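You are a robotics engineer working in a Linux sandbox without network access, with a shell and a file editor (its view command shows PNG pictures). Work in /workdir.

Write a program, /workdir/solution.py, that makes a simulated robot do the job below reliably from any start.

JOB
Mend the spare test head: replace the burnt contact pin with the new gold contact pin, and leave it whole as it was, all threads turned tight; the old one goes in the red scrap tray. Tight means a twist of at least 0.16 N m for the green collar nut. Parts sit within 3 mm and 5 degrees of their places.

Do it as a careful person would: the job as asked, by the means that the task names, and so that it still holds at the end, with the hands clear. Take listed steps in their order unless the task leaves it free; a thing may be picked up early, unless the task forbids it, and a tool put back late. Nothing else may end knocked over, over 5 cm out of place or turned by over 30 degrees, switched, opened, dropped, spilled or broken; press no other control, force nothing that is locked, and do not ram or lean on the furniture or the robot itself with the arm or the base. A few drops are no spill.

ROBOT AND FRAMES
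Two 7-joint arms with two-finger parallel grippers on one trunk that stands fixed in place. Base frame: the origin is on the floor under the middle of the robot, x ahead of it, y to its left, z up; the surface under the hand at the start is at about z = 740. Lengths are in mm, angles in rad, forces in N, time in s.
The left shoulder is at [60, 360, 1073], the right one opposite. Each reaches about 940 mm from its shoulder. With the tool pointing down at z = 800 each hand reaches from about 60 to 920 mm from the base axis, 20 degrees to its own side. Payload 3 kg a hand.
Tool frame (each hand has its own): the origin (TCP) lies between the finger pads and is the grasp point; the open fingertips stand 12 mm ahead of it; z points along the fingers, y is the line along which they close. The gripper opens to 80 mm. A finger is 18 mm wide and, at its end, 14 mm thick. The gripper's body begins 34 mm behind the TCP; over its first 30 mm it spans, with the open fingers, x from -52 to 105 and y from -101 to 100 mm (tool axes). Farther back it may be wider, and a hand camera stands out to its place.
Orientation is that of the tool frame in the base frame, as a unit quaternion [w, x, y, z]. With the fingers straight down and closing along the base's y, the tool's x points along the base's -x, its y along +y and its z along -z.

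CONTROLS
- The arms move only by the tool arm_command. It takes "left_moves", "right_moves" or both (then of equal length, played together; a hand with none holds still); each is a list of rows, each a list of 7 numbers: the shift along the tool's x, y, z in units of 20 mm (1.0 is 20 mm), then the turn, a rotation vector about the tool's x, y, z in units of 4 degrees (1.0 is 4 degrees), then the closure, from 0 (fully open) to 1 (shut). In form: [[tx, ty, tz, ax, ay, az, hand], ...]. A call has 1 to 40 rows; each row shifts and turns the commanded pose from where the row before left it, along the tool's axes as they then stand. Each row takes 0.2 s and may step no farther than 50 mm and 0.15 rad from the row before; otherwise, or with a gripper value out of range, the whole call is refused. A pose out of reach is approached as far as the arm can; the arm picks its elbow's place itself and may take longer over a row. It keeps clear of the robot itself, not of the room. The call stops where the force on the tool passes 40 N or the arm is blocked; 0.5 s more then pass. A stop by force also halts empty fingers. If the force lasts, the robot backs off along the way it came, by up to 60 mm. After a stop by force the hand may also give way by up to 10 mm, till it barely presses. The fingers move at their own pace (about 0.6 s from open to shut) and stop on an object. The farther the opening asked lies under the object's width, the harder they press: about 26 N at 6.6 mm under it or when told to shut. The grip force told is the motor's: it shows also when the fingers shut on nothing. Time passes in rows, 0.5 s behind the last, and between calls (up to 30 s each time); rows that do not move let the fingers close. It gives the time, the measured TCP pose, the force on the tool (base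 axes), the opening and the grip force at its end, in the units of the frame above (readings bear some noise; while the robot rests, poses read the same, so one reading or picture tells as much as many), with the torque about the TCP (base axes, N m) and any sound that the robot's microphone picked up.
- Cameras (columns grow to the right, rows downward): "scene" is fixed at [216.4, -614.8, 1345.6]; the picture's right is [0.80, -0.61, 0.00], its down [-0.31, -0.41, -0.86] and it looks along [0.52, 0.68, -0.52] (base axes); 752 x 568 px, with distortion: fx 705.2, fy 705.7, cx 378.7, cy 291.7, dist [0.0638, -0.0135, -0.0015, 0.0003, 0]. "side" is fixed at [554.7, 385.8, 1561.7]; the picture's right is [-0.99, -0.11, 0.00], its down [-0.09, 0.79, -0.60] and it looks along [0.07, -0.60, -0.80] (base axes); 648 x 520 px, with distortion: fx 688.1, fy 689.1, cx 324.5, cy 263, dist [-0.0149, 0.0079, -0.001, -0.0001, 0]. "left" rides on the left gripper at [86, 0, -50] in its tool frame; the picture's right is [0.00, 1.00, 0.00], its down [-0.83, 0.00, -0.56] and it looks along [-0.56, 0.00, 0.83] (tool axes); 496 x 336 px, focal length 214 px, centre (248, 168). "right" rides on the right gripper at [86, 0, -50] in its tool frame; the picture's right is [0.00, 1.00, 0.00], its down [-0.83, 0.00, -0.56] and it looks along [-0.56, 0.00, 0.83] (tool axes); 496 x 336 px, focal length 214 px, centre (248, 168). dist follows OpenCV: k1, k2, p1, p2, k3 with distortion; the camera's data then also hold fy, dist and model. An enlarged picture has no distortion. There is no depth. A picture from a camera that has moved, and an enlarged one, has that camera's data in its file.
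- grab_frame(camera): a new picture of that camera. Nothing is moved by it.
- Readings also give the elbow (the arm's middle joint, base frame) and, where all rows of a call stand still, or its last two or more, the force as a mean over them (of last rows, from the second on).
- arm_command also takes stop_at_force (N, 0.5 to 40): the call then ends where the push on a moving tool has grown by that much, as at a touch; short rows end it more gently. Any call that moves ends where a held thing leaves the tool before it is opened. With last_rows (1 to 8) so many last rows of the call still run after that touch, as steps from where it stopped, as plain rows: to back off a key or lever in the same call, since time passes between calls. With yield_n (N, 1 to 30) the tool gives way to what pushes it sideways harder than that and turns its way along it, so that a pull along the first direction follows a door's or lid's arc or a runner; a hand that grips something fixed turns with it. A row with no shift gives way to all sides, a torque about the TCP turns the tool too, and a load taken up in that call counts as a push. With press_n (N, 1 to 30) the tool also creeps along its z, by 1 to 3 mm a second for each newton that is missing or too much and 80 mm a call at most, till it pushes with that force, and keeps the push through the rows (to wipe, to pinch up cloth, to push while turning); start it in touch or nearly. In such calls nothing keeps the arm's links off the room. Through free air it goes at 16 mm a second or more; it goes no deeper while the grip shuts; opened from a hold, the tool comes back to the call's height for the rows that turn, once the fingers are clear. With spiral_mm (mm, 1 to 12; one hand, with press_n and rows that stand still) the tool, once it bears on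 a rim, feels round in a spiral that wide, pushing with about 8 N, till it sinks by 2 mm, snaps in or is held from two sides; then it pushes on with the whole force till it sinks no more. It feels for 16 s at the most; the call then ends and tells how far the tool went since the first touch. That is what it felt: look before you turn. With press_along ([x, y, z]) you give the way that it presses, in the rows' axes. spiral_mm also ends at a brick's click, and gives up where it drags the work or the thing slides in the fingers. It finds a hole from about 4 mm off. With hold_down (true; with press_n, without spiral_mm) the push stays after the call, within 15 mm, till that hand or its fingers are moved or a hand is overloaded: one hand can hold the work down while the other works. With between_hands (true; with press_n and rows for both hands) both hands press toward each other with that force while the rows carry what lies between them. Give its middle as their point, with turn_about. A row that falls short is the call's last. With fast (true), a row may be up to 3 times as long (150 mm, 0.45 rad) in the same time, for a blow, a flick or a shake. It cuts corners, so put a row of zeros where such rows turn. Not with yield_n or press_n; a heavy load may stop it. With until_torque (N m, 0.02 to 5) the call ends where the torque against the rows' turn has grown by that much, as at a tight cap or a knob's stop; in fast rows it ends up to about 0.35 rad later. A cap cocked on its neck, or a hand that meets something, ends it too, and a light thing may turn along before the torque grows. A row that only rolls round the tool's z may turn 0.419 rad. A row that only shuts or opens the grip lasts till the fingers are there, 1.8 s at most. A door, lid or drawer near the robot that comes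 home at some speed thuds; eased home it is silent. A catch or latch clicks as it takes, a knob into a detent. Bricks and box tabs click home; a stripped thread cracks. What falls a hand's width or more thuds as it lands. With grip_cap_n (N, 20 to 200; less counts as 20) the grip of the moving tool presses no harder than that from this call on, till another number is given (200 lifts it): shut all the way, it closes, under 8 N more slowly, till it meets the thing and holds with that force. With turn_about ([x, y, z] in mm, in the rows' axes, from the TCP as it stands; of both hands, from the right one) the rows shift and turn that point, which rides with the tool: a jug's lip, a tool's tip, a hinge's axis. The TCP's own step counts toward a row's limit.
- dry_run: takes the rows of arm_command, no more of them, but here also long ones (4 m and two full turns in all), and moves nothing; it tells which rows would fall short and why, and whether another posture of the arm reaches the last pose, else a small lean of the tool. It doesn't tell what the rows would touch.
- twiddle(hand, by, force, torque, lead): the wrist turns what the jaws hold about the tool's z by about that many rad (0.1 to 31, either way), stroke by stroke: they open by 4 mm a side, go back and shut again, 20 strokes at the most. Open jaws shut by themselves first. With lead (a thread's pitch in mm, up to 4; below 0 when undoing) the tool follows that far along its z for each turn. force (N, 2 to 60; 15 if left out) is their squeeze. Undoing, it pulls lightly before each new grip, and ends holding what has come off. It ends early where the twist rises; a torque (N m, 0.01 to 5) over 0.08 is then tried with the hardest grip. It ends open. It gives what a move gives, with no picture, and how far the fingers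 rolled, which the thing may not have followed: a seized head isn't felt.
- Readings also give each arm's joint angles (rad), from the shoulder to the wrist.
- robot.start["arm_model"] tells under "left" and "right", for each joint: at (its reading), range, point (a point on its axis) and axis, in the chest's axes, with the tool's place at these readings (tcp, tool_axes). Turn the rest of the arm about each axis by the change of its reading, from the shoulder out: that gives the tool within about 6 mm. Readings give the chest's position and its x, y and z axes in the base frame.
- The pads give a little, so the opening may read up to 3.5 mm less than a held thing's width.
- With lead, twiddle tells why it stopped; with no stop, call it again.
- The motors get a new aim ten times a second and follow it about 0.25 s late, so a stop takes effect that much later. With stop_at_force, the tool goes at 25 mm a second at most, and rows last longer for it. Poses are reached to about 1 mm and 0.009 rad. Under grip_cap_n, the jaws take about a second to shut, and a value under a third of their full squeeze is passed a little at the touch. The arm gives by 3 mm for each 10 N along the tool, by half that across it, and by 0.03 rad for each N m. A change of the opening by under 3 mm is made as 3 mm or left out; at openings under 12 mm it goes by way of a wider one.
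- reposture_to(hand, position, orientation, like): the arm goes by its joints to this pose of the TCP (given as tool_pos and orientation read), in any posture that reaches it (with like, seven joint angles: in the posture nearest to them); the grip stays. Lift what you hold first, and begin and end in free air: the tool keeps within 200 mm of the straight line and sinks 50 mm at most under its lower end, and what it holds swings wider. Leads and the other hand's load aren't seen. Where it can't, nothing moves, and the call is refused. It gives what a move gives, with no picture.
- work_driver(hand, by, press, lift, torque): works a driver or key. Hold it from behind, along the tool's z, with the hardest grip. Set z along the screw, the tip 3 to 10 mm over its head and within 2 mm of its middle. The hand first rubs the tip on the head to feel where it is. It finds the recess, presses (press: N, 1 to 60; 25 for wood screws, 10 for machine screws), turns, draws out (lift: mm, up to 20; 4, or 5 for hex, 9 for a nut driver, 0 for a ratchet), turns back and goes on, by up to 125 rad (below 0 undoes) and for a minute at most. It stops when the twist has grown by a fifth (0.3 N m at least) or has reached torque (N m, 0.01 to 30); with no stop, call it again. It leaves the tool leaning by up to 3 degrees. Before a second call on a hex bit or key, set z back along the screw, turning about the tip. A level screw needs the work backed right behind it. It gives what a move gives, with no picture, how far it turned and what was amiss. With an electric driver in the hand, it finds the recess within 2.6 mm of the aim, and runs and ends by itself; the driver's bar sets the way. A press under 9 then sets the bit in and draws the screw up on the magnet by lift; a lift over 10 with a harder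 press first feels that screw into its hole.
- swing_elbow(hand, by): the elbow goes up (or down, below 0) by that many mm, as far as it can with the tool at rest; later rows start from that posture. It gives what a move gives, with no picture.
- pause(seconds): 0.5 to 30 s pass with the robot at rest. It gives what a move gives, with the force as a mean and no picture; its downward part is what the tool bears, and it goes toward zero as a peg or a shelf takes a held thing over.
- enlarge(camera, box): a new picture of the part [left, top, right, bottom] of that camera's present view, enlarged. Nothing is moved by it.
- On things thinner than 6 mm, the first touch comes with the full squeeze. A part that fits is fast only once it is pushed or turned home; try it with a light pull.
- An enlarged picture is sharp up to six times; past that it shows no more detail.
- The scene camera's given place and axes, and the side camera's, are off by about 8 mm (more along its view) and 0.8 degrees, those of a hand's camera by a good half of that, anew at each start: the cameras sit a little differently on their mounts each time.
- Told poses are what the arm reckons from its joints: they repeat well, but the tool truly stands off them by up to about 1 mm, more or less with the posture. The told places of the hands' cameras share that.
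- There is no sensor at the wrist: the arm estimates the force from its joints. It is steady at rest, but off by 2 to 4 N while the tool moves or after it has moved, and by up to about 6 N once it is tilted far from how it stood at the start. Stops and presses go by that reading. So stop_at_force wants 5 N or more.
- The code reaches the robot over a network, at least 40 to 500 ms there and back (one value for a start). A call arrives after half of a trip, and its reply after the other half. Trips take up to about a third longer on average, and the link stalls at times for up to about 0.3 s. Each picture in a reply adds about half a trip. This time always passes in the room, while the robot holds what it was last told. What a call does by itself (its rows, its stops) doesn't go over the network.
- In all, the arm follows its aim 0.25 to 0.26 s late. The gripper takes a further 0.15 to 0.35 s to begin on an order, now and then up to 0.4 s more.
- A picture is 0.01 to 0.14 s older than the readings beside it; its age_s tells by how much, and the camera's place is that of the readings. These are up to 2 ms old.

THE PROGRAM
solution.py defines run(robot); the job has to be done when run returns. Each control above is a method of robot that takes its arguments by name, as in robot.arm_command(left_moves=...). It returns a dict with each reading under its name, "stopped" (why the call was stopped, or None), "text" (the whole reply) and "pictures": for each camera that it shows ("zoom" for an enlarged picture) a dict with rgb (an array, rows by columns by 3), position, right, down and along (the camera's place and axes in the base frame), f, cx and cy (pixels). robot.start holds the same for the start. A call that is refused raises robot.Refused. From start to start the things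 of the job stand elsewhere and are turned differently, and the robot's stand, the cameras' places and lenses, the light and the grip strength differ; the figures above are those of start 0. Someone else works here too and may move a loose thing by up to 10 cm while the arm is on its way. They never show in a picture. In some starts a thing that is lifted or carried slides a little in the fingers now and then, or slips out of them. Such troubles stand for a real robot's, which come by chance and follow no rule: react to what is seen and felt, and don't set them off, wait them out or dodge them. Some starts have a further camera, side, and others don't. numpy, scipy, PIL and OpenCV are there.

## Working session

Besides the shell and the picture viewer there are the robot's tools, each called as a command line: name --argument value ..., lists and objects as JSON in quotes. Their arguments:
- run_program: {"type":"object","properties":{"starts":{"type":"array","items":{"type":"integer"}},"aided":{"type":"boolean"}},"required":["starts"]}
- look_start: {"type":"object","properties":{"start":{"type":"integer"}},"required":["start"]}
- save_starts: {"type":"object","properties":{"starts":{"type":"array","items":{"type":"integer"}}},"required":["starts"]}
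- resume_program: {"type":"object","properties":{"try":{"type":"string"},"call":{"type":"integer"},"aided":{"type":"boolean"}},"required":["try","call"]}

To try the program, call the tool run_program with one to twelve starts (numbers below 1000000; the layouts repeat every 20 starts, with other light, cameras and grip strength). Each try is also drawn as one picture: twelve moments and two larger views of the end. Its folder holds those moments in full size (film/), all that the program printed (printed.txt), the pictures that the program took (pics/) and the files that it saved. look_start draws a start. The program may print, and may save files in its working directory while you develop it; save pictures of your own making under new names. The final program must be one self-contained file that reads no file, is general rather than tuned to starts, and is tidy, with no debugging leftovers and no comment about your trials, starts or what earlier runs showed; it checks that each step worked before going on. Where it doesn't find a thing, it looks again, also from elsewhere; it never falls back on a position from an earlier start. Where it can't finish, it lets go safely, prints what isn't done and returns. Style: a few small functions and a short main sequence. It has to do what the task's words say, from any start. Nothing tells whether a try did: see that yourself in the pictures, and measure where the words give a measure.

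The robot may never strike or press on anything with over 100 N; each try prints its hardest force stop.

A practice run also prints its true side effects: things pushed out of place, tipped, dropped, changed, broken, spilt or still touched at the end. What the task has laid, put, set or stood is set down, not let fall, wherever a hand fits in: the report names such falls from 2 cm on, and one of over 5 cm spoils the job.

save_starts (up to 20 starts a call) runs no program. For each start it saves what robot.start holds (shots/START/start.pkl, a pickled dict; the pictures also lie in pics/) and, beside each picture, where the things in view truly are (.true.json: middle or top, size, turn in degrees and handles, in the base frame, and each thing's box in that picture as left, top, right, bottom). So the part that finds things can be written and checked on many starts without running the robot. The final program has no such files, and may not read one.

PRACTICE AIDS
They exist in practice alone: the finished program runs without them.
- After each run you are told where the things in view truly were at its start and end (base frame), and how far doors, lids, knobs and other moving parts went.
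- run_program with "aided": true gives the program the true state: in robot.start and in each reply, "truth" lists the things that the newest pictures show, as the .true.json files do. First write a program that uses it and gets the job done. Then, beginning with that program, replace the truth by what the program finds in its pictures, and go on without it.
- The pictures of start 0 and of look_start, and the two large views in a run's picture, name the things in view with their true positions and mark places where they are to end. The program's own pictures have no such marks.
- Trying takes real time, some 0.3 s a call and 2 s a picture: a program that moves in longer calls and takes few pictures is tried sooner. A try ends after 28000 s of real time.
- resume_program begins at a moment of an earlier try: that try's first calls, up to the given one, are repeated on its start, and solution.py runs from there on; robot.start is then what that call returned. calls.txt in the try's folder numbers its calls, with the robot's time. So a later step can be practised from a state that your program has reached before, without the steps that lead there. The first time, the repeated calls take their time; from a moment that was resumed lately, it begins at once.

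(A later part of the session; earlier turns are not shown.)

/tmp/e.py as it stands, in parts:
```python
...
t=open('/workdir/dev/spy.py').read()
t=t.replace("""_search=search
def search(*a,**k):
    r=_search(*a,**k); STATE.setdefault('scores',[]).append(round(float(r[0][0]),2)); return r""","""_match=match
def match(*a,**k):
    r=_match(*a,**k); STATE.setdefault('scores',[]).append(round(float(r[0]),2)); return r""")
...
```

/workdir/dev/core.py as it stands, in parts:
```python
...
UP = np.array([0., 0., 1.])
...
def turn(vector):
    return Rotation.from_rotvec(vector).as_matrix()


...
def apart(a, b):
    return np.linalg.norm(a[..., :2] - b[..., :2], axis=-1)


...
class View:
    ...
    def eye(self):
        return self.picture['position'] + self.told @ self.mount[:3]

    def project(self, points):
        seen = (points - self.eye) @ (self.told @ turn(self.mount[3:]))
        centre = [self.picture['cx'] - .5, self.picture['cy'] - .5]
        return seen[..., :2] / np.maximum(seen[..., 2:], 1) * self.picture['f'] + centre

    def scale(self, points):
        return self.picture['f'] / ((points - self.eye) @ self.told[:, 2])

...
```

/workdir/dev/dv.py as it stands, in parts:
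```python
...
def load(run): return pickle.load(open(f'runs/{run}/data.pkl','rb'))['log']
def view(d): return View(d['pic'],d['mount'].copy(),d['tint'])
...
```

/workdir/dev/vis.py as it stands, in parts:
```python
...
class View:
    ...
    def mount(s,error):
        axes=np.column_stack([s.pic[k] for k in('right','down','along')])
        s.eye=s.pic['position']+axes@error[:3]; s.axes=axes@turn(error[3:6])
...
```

```bash
cd /workdir && cat dev/spy.py dev/drop.py dev/mk.sh dev/ed.py dev/dv.py dev/pick.py dev/show.py; ls runs | tail -30
```

```text
# ======================= dev harness (not part of the solution) =======================
import pickle, time, functools, traceback
np.set_printoptions(precision=1, suppress=True, linewidth=200)
LOG=[]; TRUTH={}; STATE={}; HOOKS={}
NAMES={'collar nut':('green collar nut',8.5),'nose sleeve':('steel nose sleeve',14.5),'insulator':('white pin insulator',12.5),'burnt pin':('burnt contact pin',29.5),'gold pin':('gold contact pin',29.5),'test head':('steel nose sleeve',14.5)}
class Spy:
    def __init__(s,r): s.r=r; s.start=r.start; s.Refused=r.Refused; s.t=0; s.eat(r.start); s.dry=0
    def eat(s,rep):
        for t in rep.get('truth') or []:
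            if 'centre' in t:
                old=TRUTH.get(t['name']); TRUTH[t['name']]=t; b=STATE.get('bench')
                held=b and b.hand.load and NAMES[b.hand.load.name][0]==t['name']
                if old and not held and np.linalg.norm(np.subtract(old['centre'],t['centre']))>6: print('      ** truth',t['name'],old['centre'],'->',t['centre'],'tilt',t['tilt'])
    def __getattr__(s,name):
        def call(**kw):
            rep=getattr(s.r,name)(**kw); s.eat(rep); s.t=rep.get('time_s',s.t)
            if name in('grab_frame','enlarge'):
                pic=list(rep['pictures'].values())[0]; b=STATE['bench']; h=b.hand
                LOG.append(dict(tag=STATE.get('tag',''),side=kw['camera'],pic=pic,truth=rep.get('truth'),pose=h.pose.copy(),axes=h.axes.copy(),mount=h.mount.copy(),tint=h.table_tint,neck=h.neck,load=h.load and h.load.name,hold=h.hold))
            elif name=='dry_run':
                s.dry+=1
                if 'short' in rep['text']: print('      dry',rep['text'][:110])
            elif name=='twiddle': print('      twiddle',kw['by'],'t',s.t,rep[kw['hand']+'_tool_pos'],'w',rep[kw['hand']+'_width'],'rolled',rep['text'].split('fingers rolled:')[-1].replace('\n',' ')[:150])
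            elif name=='arm_command':
                side='left' if 'left_moves' in kw else 'right'
                if (rep['stopped'] and 'as much as was asked' not in rep['stopped']) or 'spiral_mm' in kw: print('      stop',s.t,'from',STATE['bench'].hand.pose[:3],'of',len(kw[side+'_moves']),rep[side+'_tool_pos'],'F',rep[side+'_wrist_force'],'w',rep[side+'_width'],str(rep['stopped'])[:90 if 'spiral_mm' not in kw else 200], rep['text'].split('chest axes')[1][70:].replace('\n',' ') if 'spiral_mm' in kw else '')
            return rep
        return call
def off(part,point=None,axis=None):
    n,h=NAMES[part.name]; t=TRUTH.get(n); point=part.point if point is None else point; axis=part.axis if axis is None else axis
    if point is None: return ''
    mid=point+(h+part.profile[0,0]-(PIN[0][0] if 'pin' in part.name else 0))*axis
    return 'mid %s tilt %.1f'%(mid,np.degrees(np.arccos(np.clip(axis[2],-1,1))))+(' | err %s true tilt %s'%(mid-t['centre'],t['tilt']) if t else '')
def spy(name,after=None):
    f=globals()[name]
    @functools.wraps(f)
    def g(*a,**k):
        part=next((x for x in a if isinstance(x,Part)),None) or STATE['bench'].hand.load
        old=STATE.get('tag',''); STATE['tag']=name+':'+(part.name if part else ''); STATE['scores']=[]
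        try: r=f(*a,**k)
        finally: STATE['tag']=old
        print('%6.1f #%d %s %s:'%(STATE['robot'].t,len(LOG),name,part.name if part else ''),after(r,part,*a) if after else '',flush=True)
        if name in HOOKS: HOOKS[name](part,*a)
        return r
    globals()[name]=g
_match=match
def match(*a,**k):
    r=_match(*a,**k); STATE.setdefault('scores',[]).append(round(float(r[0]),2)); return r
sc=lambda:str(STATE['scores'][-12:])
spy('find_head',lambda r,p,*a:f'{r} {sc()} tint {np.round(a[0].table_tint*100)}')
spy('calibrate',lambda r,p,b,*a:f'{b.hand.neck} {b.hand.mount[:3]} {np.degrees(b.hand.mount[3:])} {sc()} '+off(p,b.hand.neck))
spy('confirm',lambda r,p,*a:f'{r} {sc()} {off(p)}')
_tri=triangulate
def triangulate(part,*a):
    r=list(_tri(part,*a)); STATE.setdefault('cands',[]).extend('%.2f/%d'%(x[0],np.degrees(np.arccos(np.clip(x[2][2],-1,1))))+('*' if TRUTH.get(NAMES[part.name][0]) and np.linalg.norm(x[1]+part.middle*x[2]-TRUTH[NAMES[part.name][0]]['centre'])<8 else '') for x in r); return r
def scanned(r,p,b,_,spot,reach):
    c=sorted(STATE.pop('cands',[]),reverse=True); LOG[-1]['scan']=(spot,reach,[(o.name,o.point,o.axis) for o in b.others(p)]); t=time.process_time()-STATE.get('cpu',0); STATE['cpu']=time.process_time()
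    return f'{spot.round()} {reach} cpu {t:.0f} -> {r[0]:.2f} '+(off(p,r[1],r[2]) if r[0] else '')+' '+' '.join(c[:6])
spy('scan',scanned)
spy('seek',lambda r,p,*a:off(p))
spy('plan',lambda r,p,b,_,spot,pit,lee:f'{b.hand.side} '+('NONE' if r is None else f'grasp {r[:3]} {np.degrees(r[3:])} touch {b.touch(p,r,p.span(r[3])):.0f}')+f' spot {spot} n {len(pit)} lee {lee} dry {STATE["robot"].dry}')
spy('pick',lambda r,p,h,*a:f'w {h.opening} hold {h.hold[0]}')
spy('inspect',lambda r,p,h:f'{sc()} hold {r[0]} axis {np.degrees(r[1])} '+off(p,h.pose[:3]+h.axes@r[0],h.axes@r[1]))
spy('lower',lambda r,p,b,*a:f'{p.point} tool {np.degrees(b.hand.pose[3:])}')
spy('tighten')
_Bench=Bench
class Bench(_Bench):
    def __init__(s,*a): super().__init__(*a); STATE['bench']=s
_run=run
def run(robot):
    STATE['robot']=Spy(robot)
    try: _run(STATE['robot'])
    finally:
        b=STATE['bench']; pickle.dump(dict(log=LOG,charts=b.charts,relief=b.relief),open('data.pkl','wb'))

# ======================= fault injection =======================
import os
SEED=int.from_bytes(os.urandom(3),'big'); RNG=np.random.default_rng(SEED); DONE={}; P_DROP=.6
_carry=carry
def carry(bench,goal):
    hand=bench.hand; part=hand.load; key=(part.name,apart(hand.pose,hand.neck)<20)
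    if key not in DONE:
        DONE[key]=1
        if RNG.random()<P_DROP and apart(goal,hand.pose)>30:
            to=hand.pose+RNG.uniform(.05,.95)*(goal-hand.pose)
            if RNG.random()<.7: to[3]=-hand.sign*RNG.uniform(-.8,1.5); to[4]=RNG.choice([-1,1])*RNG.uniform(.3,.8)
            _carry(bench,to); print('  DROP',part.name,'at',hand.pose[:3]-hand.neck*[1,1,0],np.degrees(hand.pose[3:]))
            hand.jaws(part.width+16); hand.jaws(0)
    _carry(bench,goal)
_scan=scan
def scan(bench,part,*a):
    t=TRUTH.get(NAMES[part.name][0])
    if t and t['centre'][2]<700: raise Unfinished('ON THE FLOOR')
    STATE['scans']=STATE.get('scans',0)+1
    if STATE['scans']>16: raise Unfinished('SEEK FAILED')
    return _scan(bench,part,*a)
_seek=seek
def seek(bench,part):
    STATE['scans']=0; _seek(bench,part)
#!/bin/sh
cd /workdir; cat dev/core.py dev/spy.py "$@" > solution.py; python -c "import ast;ast.parse(open('solution.py').read())"
import re
s=open('/workdir/dev/core.py').read()
def rep(a,b,n=1):
    global s
    assert s.count(a)>=1,a
    if n==1: assert s.count(a)==1,(s.count(a),a)
    s=s.replace(a,b)
def repdef(name,new):
    global s
    i=s.index('\ndef %s('%name)+1
    j=re.search(r'\n\n\n|\n?\Z',s[i:]).start()+i
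    s=s[:i]+new.strip('\n')+s[j:]
def save():
    import ast; ast.parse(s); open('/workdir/dev/core.py','w').write(s)
import sys,pickle,time; sys.path.insert(0,'dev')
from core import *
np.set_printoptions(precision=2,suppress=True,linewidth=200)
def parts():
    return {p.name:p for p in (Part('test head', GREEN, HEAD),Part('collar nut', GREEN, NUT, grip=15.5, seat=THREAD_DEPTH - 8),Part('nose sleeve', STEEL, SLEEVE, grip=17.5),Part('insulator', WHITE, INSULATOR, grip=16),Part('burnt pin', SOOT, PIN, grip=30, seat=-14, pitches=LYING),Part('gold pin', GOLD, PIN, grip=30, seat=-14, pitches=LYING))}
PARTS=parts()
def load(run): return pickle.load(open(f'runs/{run}/data.pkl','rb'))['log']
def view(d): return View(d['pic'],d['mount'].copy(),d['tint'])
def draw(v,prof,point,axis,k=1,im=None,text=''):
    im=cv2.resize(v.picture['rgb'],None,fx=k,fy=k,interpolation=cv2.INTER_CUBIC) if im is None else im
    if prof is not None:
        P,T,_=outline(prof,point,axis,v.eye,1.5)
        for p in (v.project(P)+.5)*k-.5: cv2.circle(im,tuple((p*16).astype(int).tolist()),12,(255,0,255),-1,cv2.LINE_AA,4)
    if text: cv2.putText(im,text,(2,12),0,0.45,(255,255,0),1)
    return im
def tile(t,cols,path='/tmp/a.png',w=None):
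    t=[cv2.resize(i,(w,w*i.shape[0]//i.shape[1]),interpolation=cv2.INTER_AREA) if w else i for i in t]
    while len(t)%cols: t.append(t[0]*0)
    cv2.imwrite(path,np.vstack([np.hstack(t[k:k+cols]) for k in range(0,len(t),cols)])[...,::-1])
def agree(v,p,point,axis,step,k=3,crop=60):
    e=v.edges(max(.5,.5*step*v.scale(point))); rim,t=outline(p.shape(axis),point,axis,v.eye,min(2,2*step))[:2]
    x,y=v.normals(rim,t).T; px=v.project(rim); a=(sample(e,px[None])[0]*np.c_[x*x-y*y,2*x*y]).sum(1)
    im=cv2.resize(v.picture['rgb'],None,fx=k,fy=k,interpolation=cv2.INTER_CUBIC)
    for q,s in zip((px+.5)*k,a): cv2.circle(im,tuple(q.astype(int).tolist()),2,(int(255*min(1,1-s)),int(255*max(0,min(1,1+s))),0) if s<.5 else (0,255,255),-1)
    c=(px.mean(0)*k).astype(int); r=int(crop*v.scale(point)*k/1.5); im=cv2.getRectSubPix(im,(2*r,2*r),tuple(c.tolist())); im=cv2.resize(im,(496,496))
    cv2.putText(im,'%.2f'%a.mean(),(2,14),0,0.5,(255,255,0),1); return im
import sys,pickle,cv2,numpy as np,glob
# usage: pick.py w 018s5:43,44 018s7:1-3
w=int(sys.argv[1]); t=[]
for a in sys.argv[2:]:
    r,ids=a.split(':'); n,s=r.split('s'); L=pickle.load(open(f'runs/{int(n):03d}_start{s}/data.pkl','rb'))['log']; I=[]
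    for x in ids.split(','):
        if '-' in x: i,j=x.split('-'); I+=range(int(i),int(j)+1)
        else: I.append(int(x))
    for i in I:
        d=L[i]; im=cv2.resize(d['pic']['rgb'],(w,w*336//496),interpolation=cv2.INTER_AREA); cv2.putText(im,f"{r} {i} {d['side'][0]} {d['tag']}",(2,12),0,0.45,(255,255,0),1); t.append(im)
cols=min(len(t),1984//w)
while len(t)%cols: t.append(t[0]*0)
cv2.imwrite('/tmp/a.png',np.vstack([np.hstack(t[k:k+cols]) for k in range(0,len(t),cols)])[...,::-1])
import sys,pickle,cv2,numpy as np
D=pickle.load(open(sys.argv[1]+'/data.pkl','rb')); L=D['log']; ids=[]
for a in sys.argv[2].split(','):
    if a=='all': ids+=range(len(L))
    elif '-' in a: i,j=a.split('-'); ids+=range(int(i),min(int(j)+1,len(L)))
    else: ids.append(int(a))
w=int(sys.argv[3]) if len(sys.argv)>3 else 496; cols=min(len(ids),1984//w); t=[]
for i in ids:
    d=L[i]; im=cv2.resize(d['pic']['rgb'],(w,w*336//496),interpolation=cv2.INTER_AREA); cv2.putText(im,f"{i} {d['side'][0]} {d['tag']}",(2,12),0,0.45,(255,255,0),1); t.append(im)
while len(t)%cols: t.append(t[0]*0)
cv2.imwrite('/tmp/a.png',np.vstack([np.hstack(t[k:k+cols]) for k in range(0,len(t),cols)])[...,::-1])
009_start0
010_start0
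011_start1
011_start10
011_start15
011_start3
012_start0
013_start0
014_start0
015_start2
015_start6
016_start2
016_start6
017_start2
017_start6
018_start0
018_start4
018_start5
018_start7
019_start8
019_start9
020_start11
020_start12
020_start8
021_start13
021_start14
021_start16
022_start13
022_start14
022_start16
```

View /workdir/start0/pics/000_scene.png

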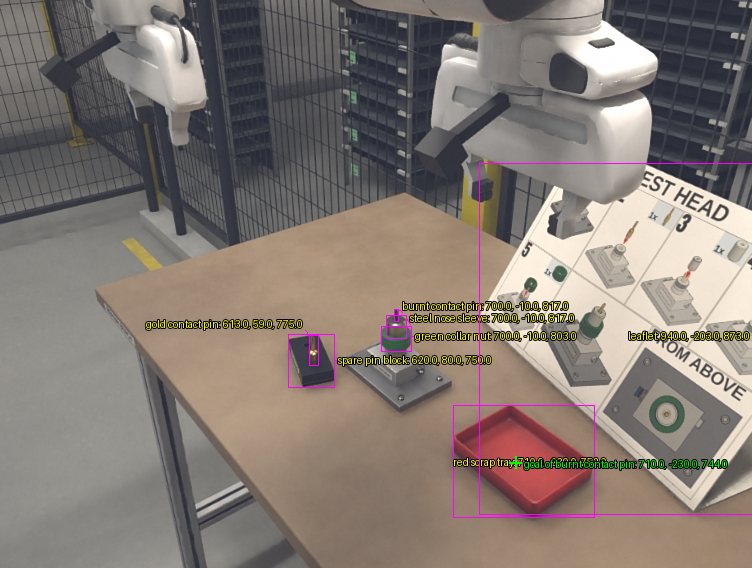

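```bash
cd /workdir && python - <<'E'
import pickle,numpy as np,glob,json
np.set_printoptions(precision=2,suppress=True,linewidth=200)
for s in range(20):
    d=pickle.load(open(f'shots/{s}/start.pkl','rb')); p=d['pictures']['scene']
    T={t['name']:t for t in json.load(open(glob.glob(f'shots/{s}/pics/*scene.true.json')[0]))} if isinstance(json.load(open(glob.glob(f'shots/{s}/pics/*scene.true.json')[0])),list) else json.load(open(glob.glob(f'shots/{s}/pics/*scene.true.json')[0]))
    print(s,p['position'],p['along'],round(p['f']),p['rgb'].shape,list(d['pictures']))
print(json.dumps(T)[:3000])
E
python dev/pick.py 496 22s13:0-15
```

```text
0 [ 216.4 -614.8 1345.6] [ 0.52  0.68 -0.52] 705 (568, 752, 3) ['scene', 'right', 'left', 'side']
1 [   3.  -984.1 1508.8] [ 0.54  0.69 -0.49] 765 (568, 752, 3) ['scene', 'right', 'left', 'side']
2 [ 119.  -626.5 1419.4] [ 0.58  0.59 -0.57] 757 (568, 752, 3) ['scene', 'right', 'left', 'side']
3 [ 277.  -660.8 1357.3] [ 0.3   0.78 -0.56] 765 (568, 752, 3) ['scene', 'right', 'left', 'side']
4 [ 187.3 -575.  1418.2] [ 0.48  0.66 -0.58] 765 (568, 752, 3) ['scene', 'right', 'left', 'side']
5 [ 285.9 -655.  1348.1] [ 0.35  0.73 -0.59] 765 (568, 752, 3) ['scene', 'right', 'left', 'side']
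6 [ 527.  -775.9 1362.1] [ 0.27  0.78 -0.56] 760 (568, 752, 3) ['scene', 'right', 'left', 'side']
7 [  301.5 -1036.9  1484.4] [ 0.28  0.84 -0.47] 765 (568, 752, 3) ['scene', 'right', 'left', 'side']
8 [ 773.3  575.3 1532.4] [-0.29 -0.6  -0.74] 729 (568, 752, 3) ['scene', 'right', 'left', 'side']
9 [ 992.2 -457.  1541.8] [-0.45  0.42 -0.79] 563 (568, 752, 3) ['scene', 'right', 'left', 'side']
10 [ 799.1 -535.4 1583.6] [-0.29  0.47 -0.83] 530 (568, 752, 3) ['scene', 'right', 'left', 'side']
11 [ 213.4 -672.  1342.7] [ 0.39  0.78 -0.49] 747 (568, 752, 3) ['scene', 'right', 'left', 'side']
12 [ 290.  -585.  1463.6] [ 0.44  0.63 -0.64] 765 (568, 752, 3) ['scene', 'right', 'left', 'side']
13 [ 391.9 -554.1 1446.2] [ 0.19  0.73 -0.66] 660 (568, 752, 3) ['scene', 'right', 'left', 'side']
14 [ 848.8  488.2 1501. ] [-0.37 -0.55 -0.75] 674 (568, 752, 3) ['scene', 'right', 'left', 'side']
15 [ 374.9  674.6 1330.5] [ 0.38 -0.73 -0.57] 765 (568, 752, 3) ['scene', 'right', 'left', 'side']
16 [   1.1 -715.6 1349.7] [ 0.66  0.6  -0.46] 765 (568, 752, 3) ['scene', 'right', 'left', 'side']
17 [ 415.7 -600.8 1559.9] [ 0.14  0.54 -0.83] 765 (568, 752, 3) ['scene', 'right', 'left', 'side']
18 [  67.8  668.9 1386.7] [ 0.52 -0.67 -0.53] 765 (568, 752, 3) ['scene', 'right', 'left', 'side']
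19 [ 142.1 -776.3 1721.2] [ 0.4   0.55 -0.73] 765 (568, 752, 3) ['scene', 'right', 'left', 'side']
{"time_s": 0.0, "things": [{"name": "gold contact pin", "centre": [659.0, 183.0, 775.0], "size": [12.0, 12.0, 59.0], "yaw": -113.0, "tilt": 0, "foot_top_z": [746.0, 805.0], "box": [294, 197, 300, 218]}, {"name": "steel nose sleeve", "centre": [650.0, -10.0, 817.0], "size": [29.0, 29.0, 29.0], "yaw": -90.0, "tilt": 0, "foot_top_z": [802.0, 831.0], "box": [344, 244, 359, 262]}, {"name": "green collar nut", "centre": [650.0, -10.0, 803.0], "size": [40.0, 40.0, 17.0], "yaw": -90.0, "tilt": 0, "foot_top_z": [794.0, 811.0], "box": [340, 250, 364, 271]}, {"name": "burnt contact pin", "centre": [650.0, -10.0, 817.0], "size": [12.0, 12.0, 59.0], "yaw": -90.0, "tilt": 0, "foot_top_z": [788.0, 847.0], "box": [349, 240, 353, 250]}, {"name": "red scrap tray", "top": [660.0, -230.0, 744.0], "size": [120.0, 90.0], "yaw": -90.0}, {"name": "red scrap tray", "centre": [660.0, -230.0, 752.0], "size": [130.0, 100.0, 24.0], "yaw": -90.0, "tilt": 0, "foot_top_z": [740.0, 764.0], "box": [389, 316, 486, 402]}, {"name": "spare pin block", "centre": [668.0, 204.0, 750.0], "size": [90.0, 44.0, 20.0], "yaw": -113.0, "tilt": 0, "foot_top_z": [740.0, 760.0], "box": [281, 192, 312, 234]}, {"name": "leaflet", "centre": [863.0, -182.0, 873.0], "size": [420.0, 193.0, 265.0], "yaw": -86.0, "tilt": 0, "foot_top_z": [740.0, 1005.0], "box": [388, 93, 675, 394]}]}
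```

View /tmp/a.png

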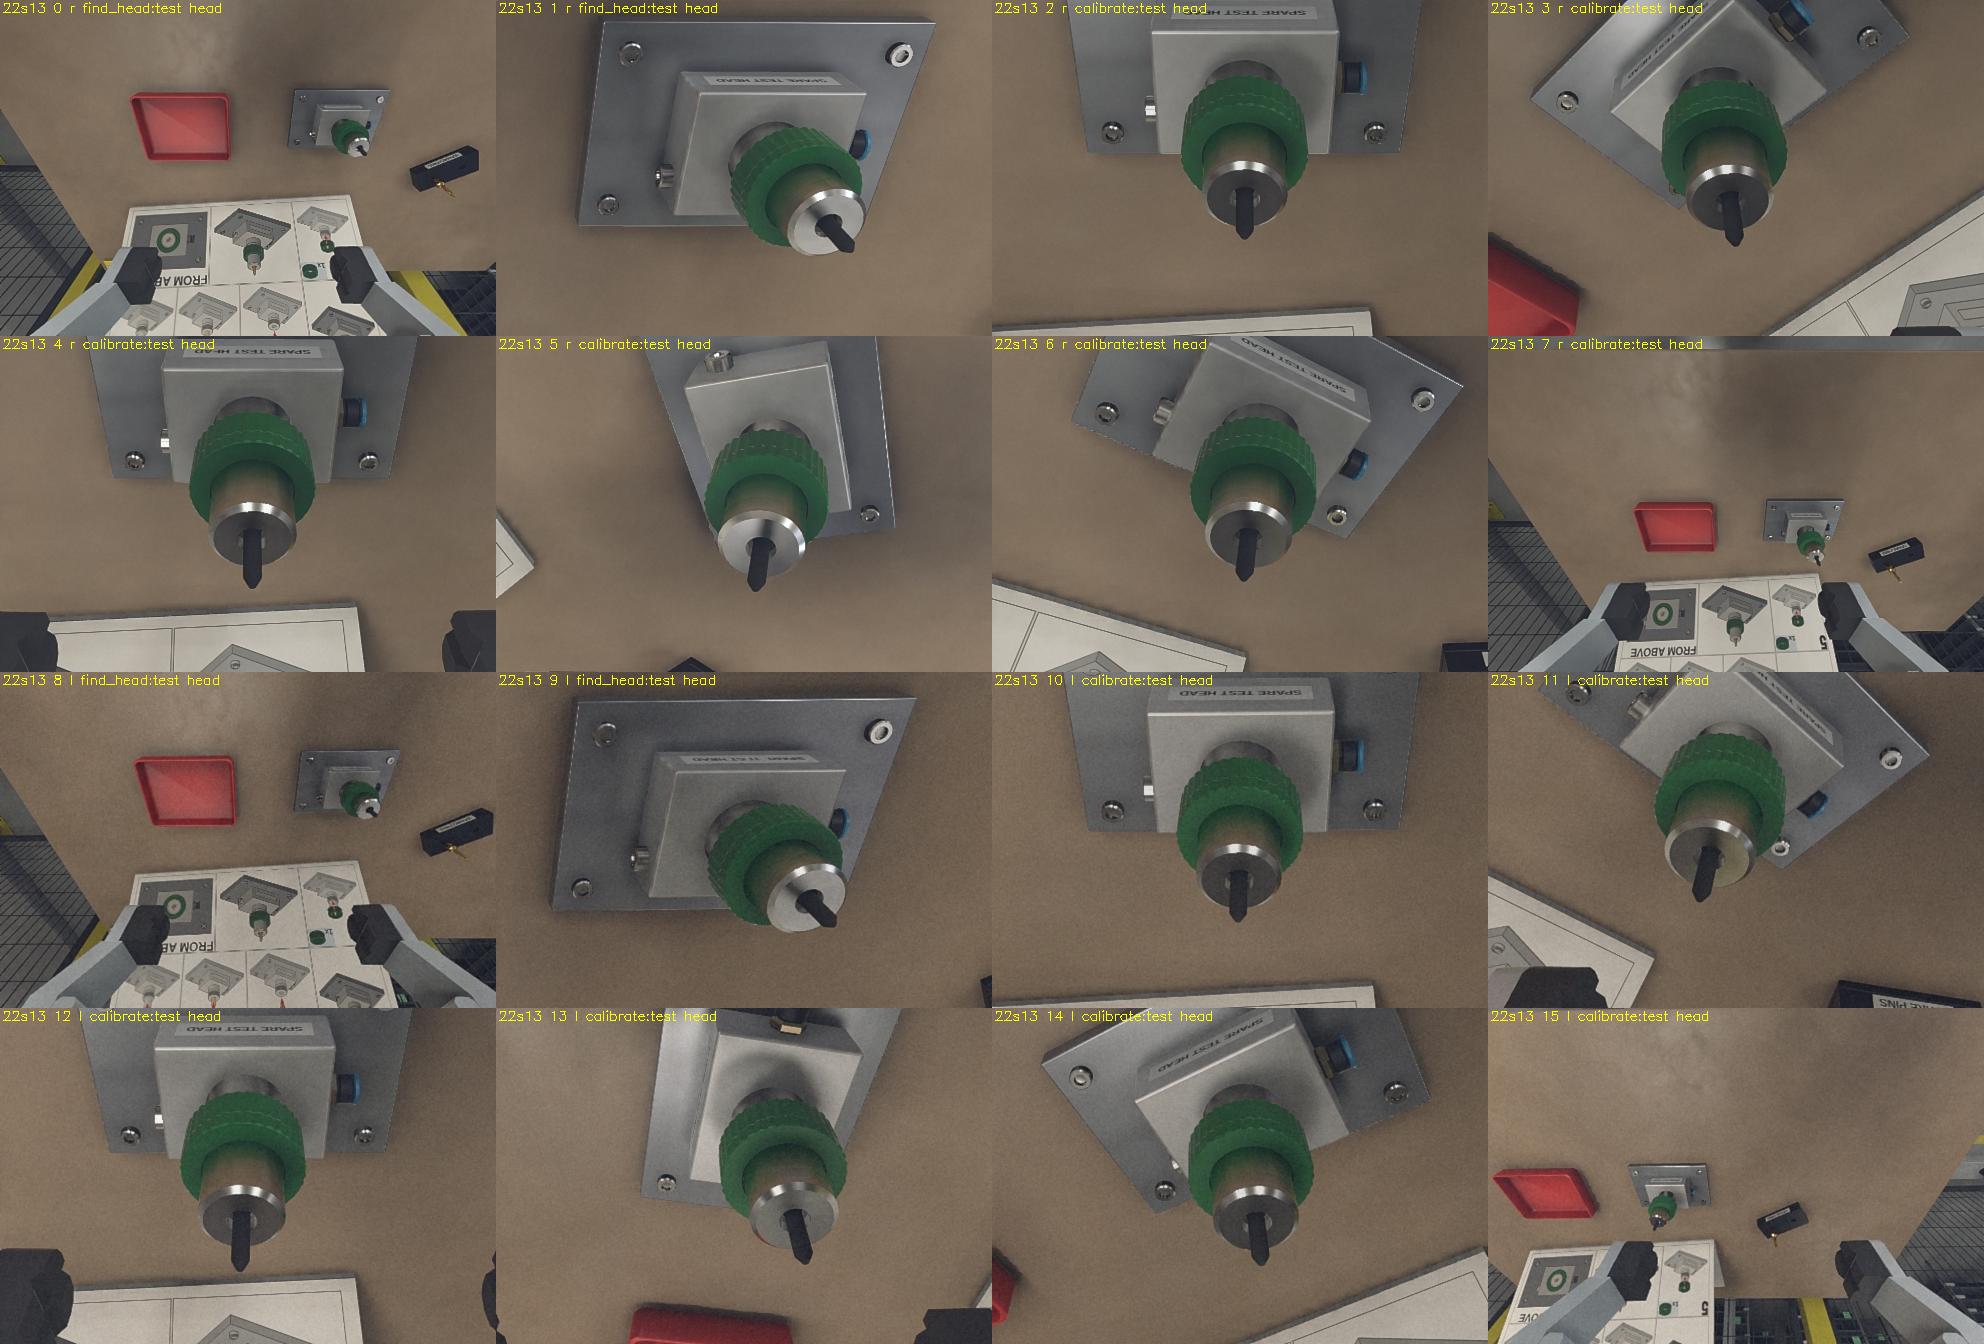

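```bash
cd /workdir && cat > /tmp/m.py <<'E'
import sys; sys.path.insert(0,'dev')
from dv import *
L=load('022_start13')
def back(d,px,z):
    v=view(d); p=v.picture; r=(v.told@turn(v.mount[3:]))@[(px[0]+.5-p['cx'])/p['f'],(px[1]+.5-p['cy'])/p['f'],1]; return v.eye+r*(z-v.eye[2])/r[2]
neck=L[20]['neck']; m=L[7]['mount']
for d in L[:7]: d['mount']=m
for px,z in [((108,22),750),((439,22),750),((82,225),750),((186,93),775),((370,93),775),((178,214),775),((192,71),750),((356,71),750)]: print(px,z,back(L[1],px,z)-neck)
for px,z in [((160,31),775),((346,31),775),((164,153),775),((340,153),775),((376,77),766),((153,110),766)]: print(px,z,back(L[2],px,z)-neck)
for px,z in [((128,207),742),((349,195),742)]: print(px,z,back(L[0],px,z))
import json,glob
for s in range(20):
    T={t['name']:t for f in glob.glob(f'shots/{s}/pics/*.true.json') for t in json.load(open(f))['things'] if 'centre' in t}
    h=np.array(T['green collar nut']['centre']); l=T['leaflet']; a=np.radians(l['yaw']+90); R=turn(a*UP)
    c=[np.array(l['centre'])+R@[-96.5,y,0]-h for y in (-210,210)]
    print(s,h,'leaflet',l['centre'],l['size'],l['yaw']+90,'front corners rel',c[0][:2].round(),c[1][:2].round(),'spare',(T['spare pin block']['centre']-h)[:2],T['spare pin block']['yaw'],'tray',(T['red scrap tray']['centre']-h)[:2],T['red scrap tray']['yaw'])
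E
python /tmp/m.py
```

```text
(108, 22) 750 [-44.31 -64.65 -52.  ]
(439, 22) 750 [-45.63  63.3  -52.  ]
(82, 225) 750 [ 44.53 -64.3  -52.  ]
(186, 93) 775 [-25.25 -37.71 -27.  ]
(370, 93) 775 [-25.92  30.99 -27.  ]
(178, 214) 775 [ 25.39 -31.13 -27.  ]
(192, 71) 750 [-25.7  -28.46 -52.  ]
(356, 71) 750 [-26.36  37.27 -52.  ]
(160, 31) 775 [-24.67 -30.88 -27.  ]
(346, 31) 775 [-25.18  31.17 -27.  ]
(164, 153) 775 [ 26.28 -32.48 -27.  ]
(340, 153) 775 [ 25.82  32.92 -27.  ]
(376, 77) 766 [ -1.85  44.8  -36.  ]
(153, 110) 766 [ 13.13 -36.67 -36.  ]
(128, 207) 742 [ 732.59 -268.46  742.  ]
(349, 195) 742 [698.74 157.04 742.  ]
0 [700. -10. 803.] leaflet [940.0, -203.0, 873.0] [420.0, 193.0, 265.0] -12.0 front corners rel [ 102. -378.] [189.  32.] spare [-80.  90.] -109.0 tray [  10. -220.] -90.0
1 [650. -60. 803.] leaflet [871.0, -329.0, 873.0] [420.0, 193.0, 265.0] -7.0 front corners rel [ 100. -466.] [151. -49.] spare [ 40. 153.] -98.0 tray [  10. -220.] -90.0
2 [600. -10. 803.] leaflet [831.0, -282.0, 873.0] [420.0, 193.0, 265.0] -3.0 front corners rel [ 124. -477.] [146. -57.] spare [ 75. 134.] -129.0 tray [  10. -220.] -90.0
3 [550.  40. 803.] leaflet [773.0, -111.0, 873.0] [420.0, 193.0, 265.0] 5.0 front corners rel [ 145. -369.] [109.  50.] spare [-37. 237.] -83.0 tray [  10. -220.] -90.0
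4 [600.  90. 803.] leaflet [798.0, -150.0, 873.0] [420.0, 193.0, 265.0] 5.0 front corners rel [ 120. -458.] [ 84. -39.] spare [ 38. 249.] -109.0 tray [  10. -220.] -90.0
5 [600.  40. 803.] leaflet [856.0, -112.0, 873.0] [420.0, 193.0, 265.0] 4.0 front corners rel [ 174. -368.] [145.  51.] spare [-10. 137.] -120.0 tray [  10. -220.] -90.0Traceback (most recent call last):
  File "/tmp/m.py", line 14, in <module>
    h=np.array(T['green collar nut']['centre']); l=T['leaflet']; a=np.radians(l['yaw']+90); R=turn(a*UP)
                                                   ~^^^^^^^^^^^
KeyError: 'leaflet'
```

```bash
cd /workdir && python dev/pick.py 660 22s13:134-136 22s13:181-183 22s14:184-186
```

```text
(no output)
```

View /tmp/a.png

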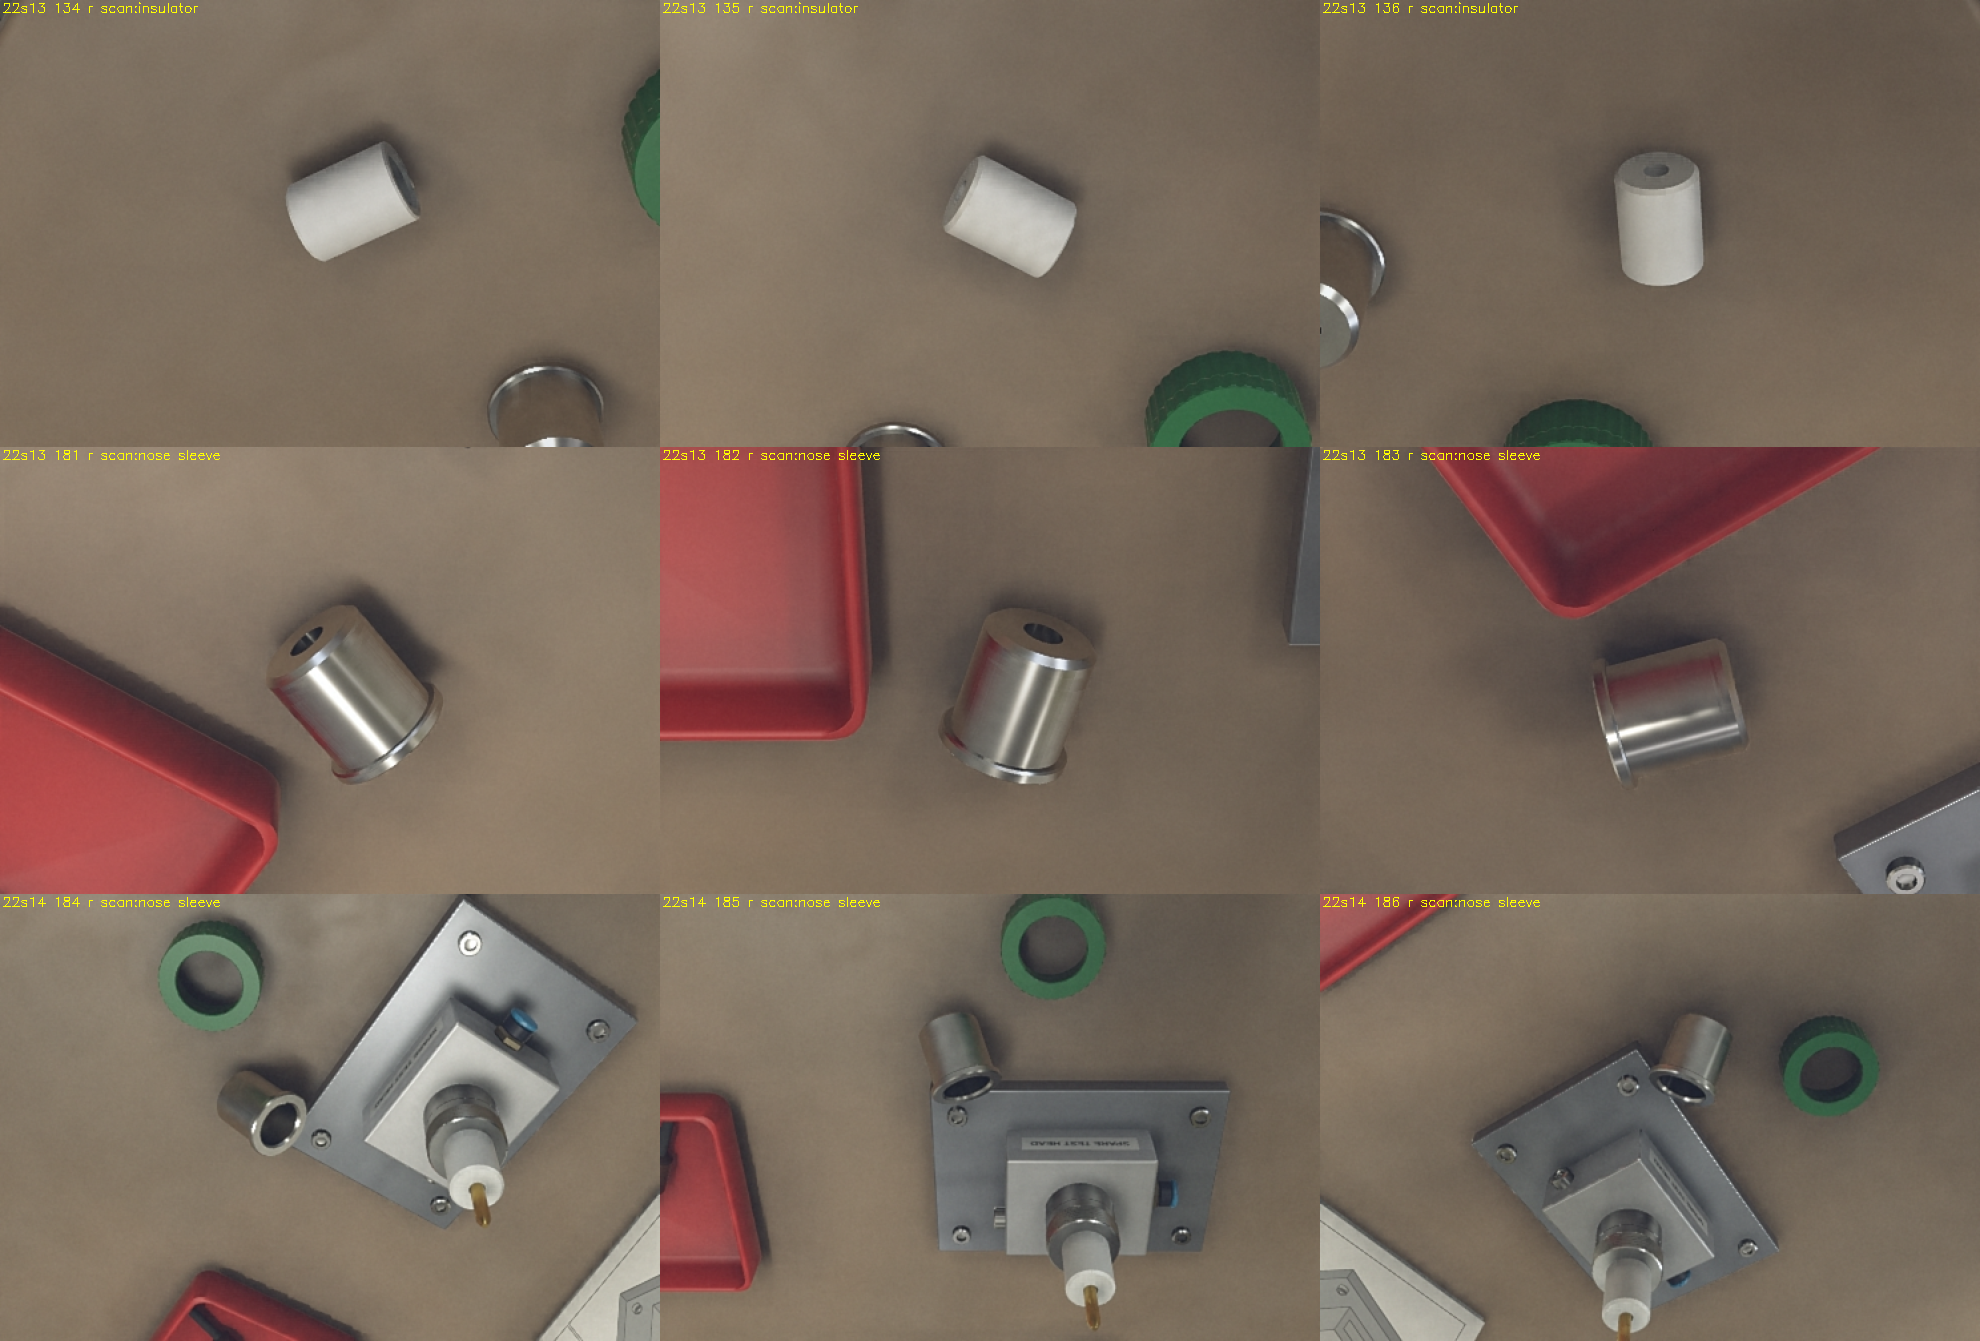

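```bash
cd /workdir && cat > dev/cases.py <<'E'
import sys,glob; sys.path.insert(0,'dev')
from dv import *
NAMES={'collar nut':'green collar nut','nose sleeve':'steel nose sleeve','insulator':'white pin insulator','burnt pin':'burnt contact pin','gold pin':'gold contact pin'}
out=[]; seen=set()
for f in sorted(glob.glob('runs/0[2-9]*/data.pkl')):
    L=pickle.load(open(f,'rb'))['log']; T={}
    for i,d in enumerate(L):
        for t in d['truth'] or []:
            if 'centre' in t: T[t['name']]=t
        if 'scan' in d:
            V=L[i-2:i+1]; now={t['name'] for x in V for t in x['truth'] or []}
            for n,tn in NAMES.items():
                if tn in now:
                    t=T[tn]; c=np.array(t['centre'],float); vs=[view(x) for x in V]
                    ok=all((abs(v.project(c)-[248,168])<np.array([248,168])-22*v.scale(c)).all() for v in vs)
                    sc=round(float(np.mean([v.scale(c) for v in vs])),1)
                    key=(f,n,tuple(c),sc>2.5)
                    if ok and key not in seen and (apart(c,d['neck'])>8 or n in d['tag']):
                        seen.add(key); out.append(dict(run=f.split('/')[1],i=i,name=n,truth=t,views=V,scale=sc,neck=d['neck']))
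                        print(len(out)-1,f.split('/')[1],i,n,c-d['neck']*[1,1,0],t['tilt'],t['yaw'],sc)
pickle.dump(out,open('dev/cases.pkl','wb'))
E
python dev/cases.py
```

```text
0 022_start13 33 gold pin [ 95.91 182.91 775.  ] 0 -59.0 1.9
1 022_start13 36 gold pin [ 95.91 182.91 775.  ] 0 -59.0 3.5
2 022_start13 54 insulator [-109.09   63.91  753.  ] 0 -90.0 1.7
3 022_start13 57 insulator [-109.09   63.91  753.  ] 0 -90.0 3.4
4 022_start13 66 burnt pin [   9.43 -227.67  750.  ] 90 -92.0 1.7
5 022_start13 69 burnt pin [   9.43 -227.67  750.  ] 90 -92.0 3.3
6 022_start13 79 gold pin [ 20.43  37.33 779.  ] 0 -57.0 1.8
7 022_start13 82 gold pin [ 20.43  37.33 779.  ] 0 -57.0 3.5
8 022_start13 108 collar nut [-104.57  -24.67  749.  ] 0 89.0 1.6
9 022_start13 111 gold pin [-188.57  -52.67  746.  ] 90 149.0 3.3
10 022_start13 122 insulator [-60.57  -7.67 749.  ] 90 144.0 1.7
11 022_start13 125 insulator [-60.57  -7.67 749.  ] 90 144.0 3.3
12 022_start13 133 nose sleeve [ -88.57 -108.67  755.  ] 0 -90.0 1.6
13 022_start13 133 insulator [-165.57  -79.67  749.  ] 90 151.0 1.7
14 022_start13 136 insulator [-165.57  -79.67  749.  ] 90 151.0 3.3
15 022_start13 148 insulator [-156.57  -85.67  749.  ] 90 177.0 1.7
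16 022_start13 151 insulator [-156.57  -85.67  749.  ] 90 177.0 3.3
17 022_start13 180 nose sleeve [  54.43 -123.67  754.  ] 95 -108.0 1.8
18 022_start13 183 nose sleeve [  54.43 -123.67  754.  ] 95 -108.0 3.5
19 022_start14 18 gold pin [ 63.68 195.02 775.  ] 0 -104.0 1.7
20 022_start14 21 gold pin [ 63.68 195.02 775.  ] 0 -104.0 3.5
21 022_start14 48 collar nut [-108.14  -14.09  749.  ] 0 89.0 1.7
22 022_start14 73 burnt pin [  -7.14 -191.09  750.  ] 90 66.0 1.8
23 022_start14 76 burnt pin [  -7.14 -191.09  750.  ] 90 66.0 3.3
24 022_start14 83 gold pin [ 56.68  75.02 746.  ] 90 -99.0 1.7
25 022_start14 86 gold pin [ 56.68  75.02 746.  ] 90 -99.0 3.3
26 022_start14 100 gold pin [-112.32   82.02  746.  ] 90 90.0 1.7
27 022_start14 103 gold pin [-112.32   82.02  746.  ] 90 90.0 3.3
28 022_start14 114 nose sleeve [-93.14 -98.09 755.  ] 0 -90.0 1.9
29 022_start14 117 nose sleeve [-93.14 -98.09 755.  ] 0 -90.0 3.3
30 022_start14 158 insulator [-203.32   98.02  749.  ] 90 -47.0 1.8
31 022_start14 161 insulator [-203.32   98.02  749.  ] 90 -47.0 3.4
32 022_start14 172 insulator [-210.32  183.02  749.  ] 90 101.0 1.8
33 022_start14 175 insulator [-210.32  183.02  749.  ] 90 101.0 3.4
34 022_start14 186 nose sleeve [-64.14 -52.09 758.  ] 137 -41.0 1.8
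35 022_start16 24 gold pin [-105.09  106.61  775.  ] 0 -118.0 1.8
36 022_start16 27 gold pin [-105.09  106.61  775.  ] 0 -118.0 3.5
37 022_start16 33 collar nut [-87.87 -11.29 749.  ] 0 157.0 1.8
38 022_start16 36 collar nut [-87.87 -11.29 749.  ] 0 157.0 3.4
```

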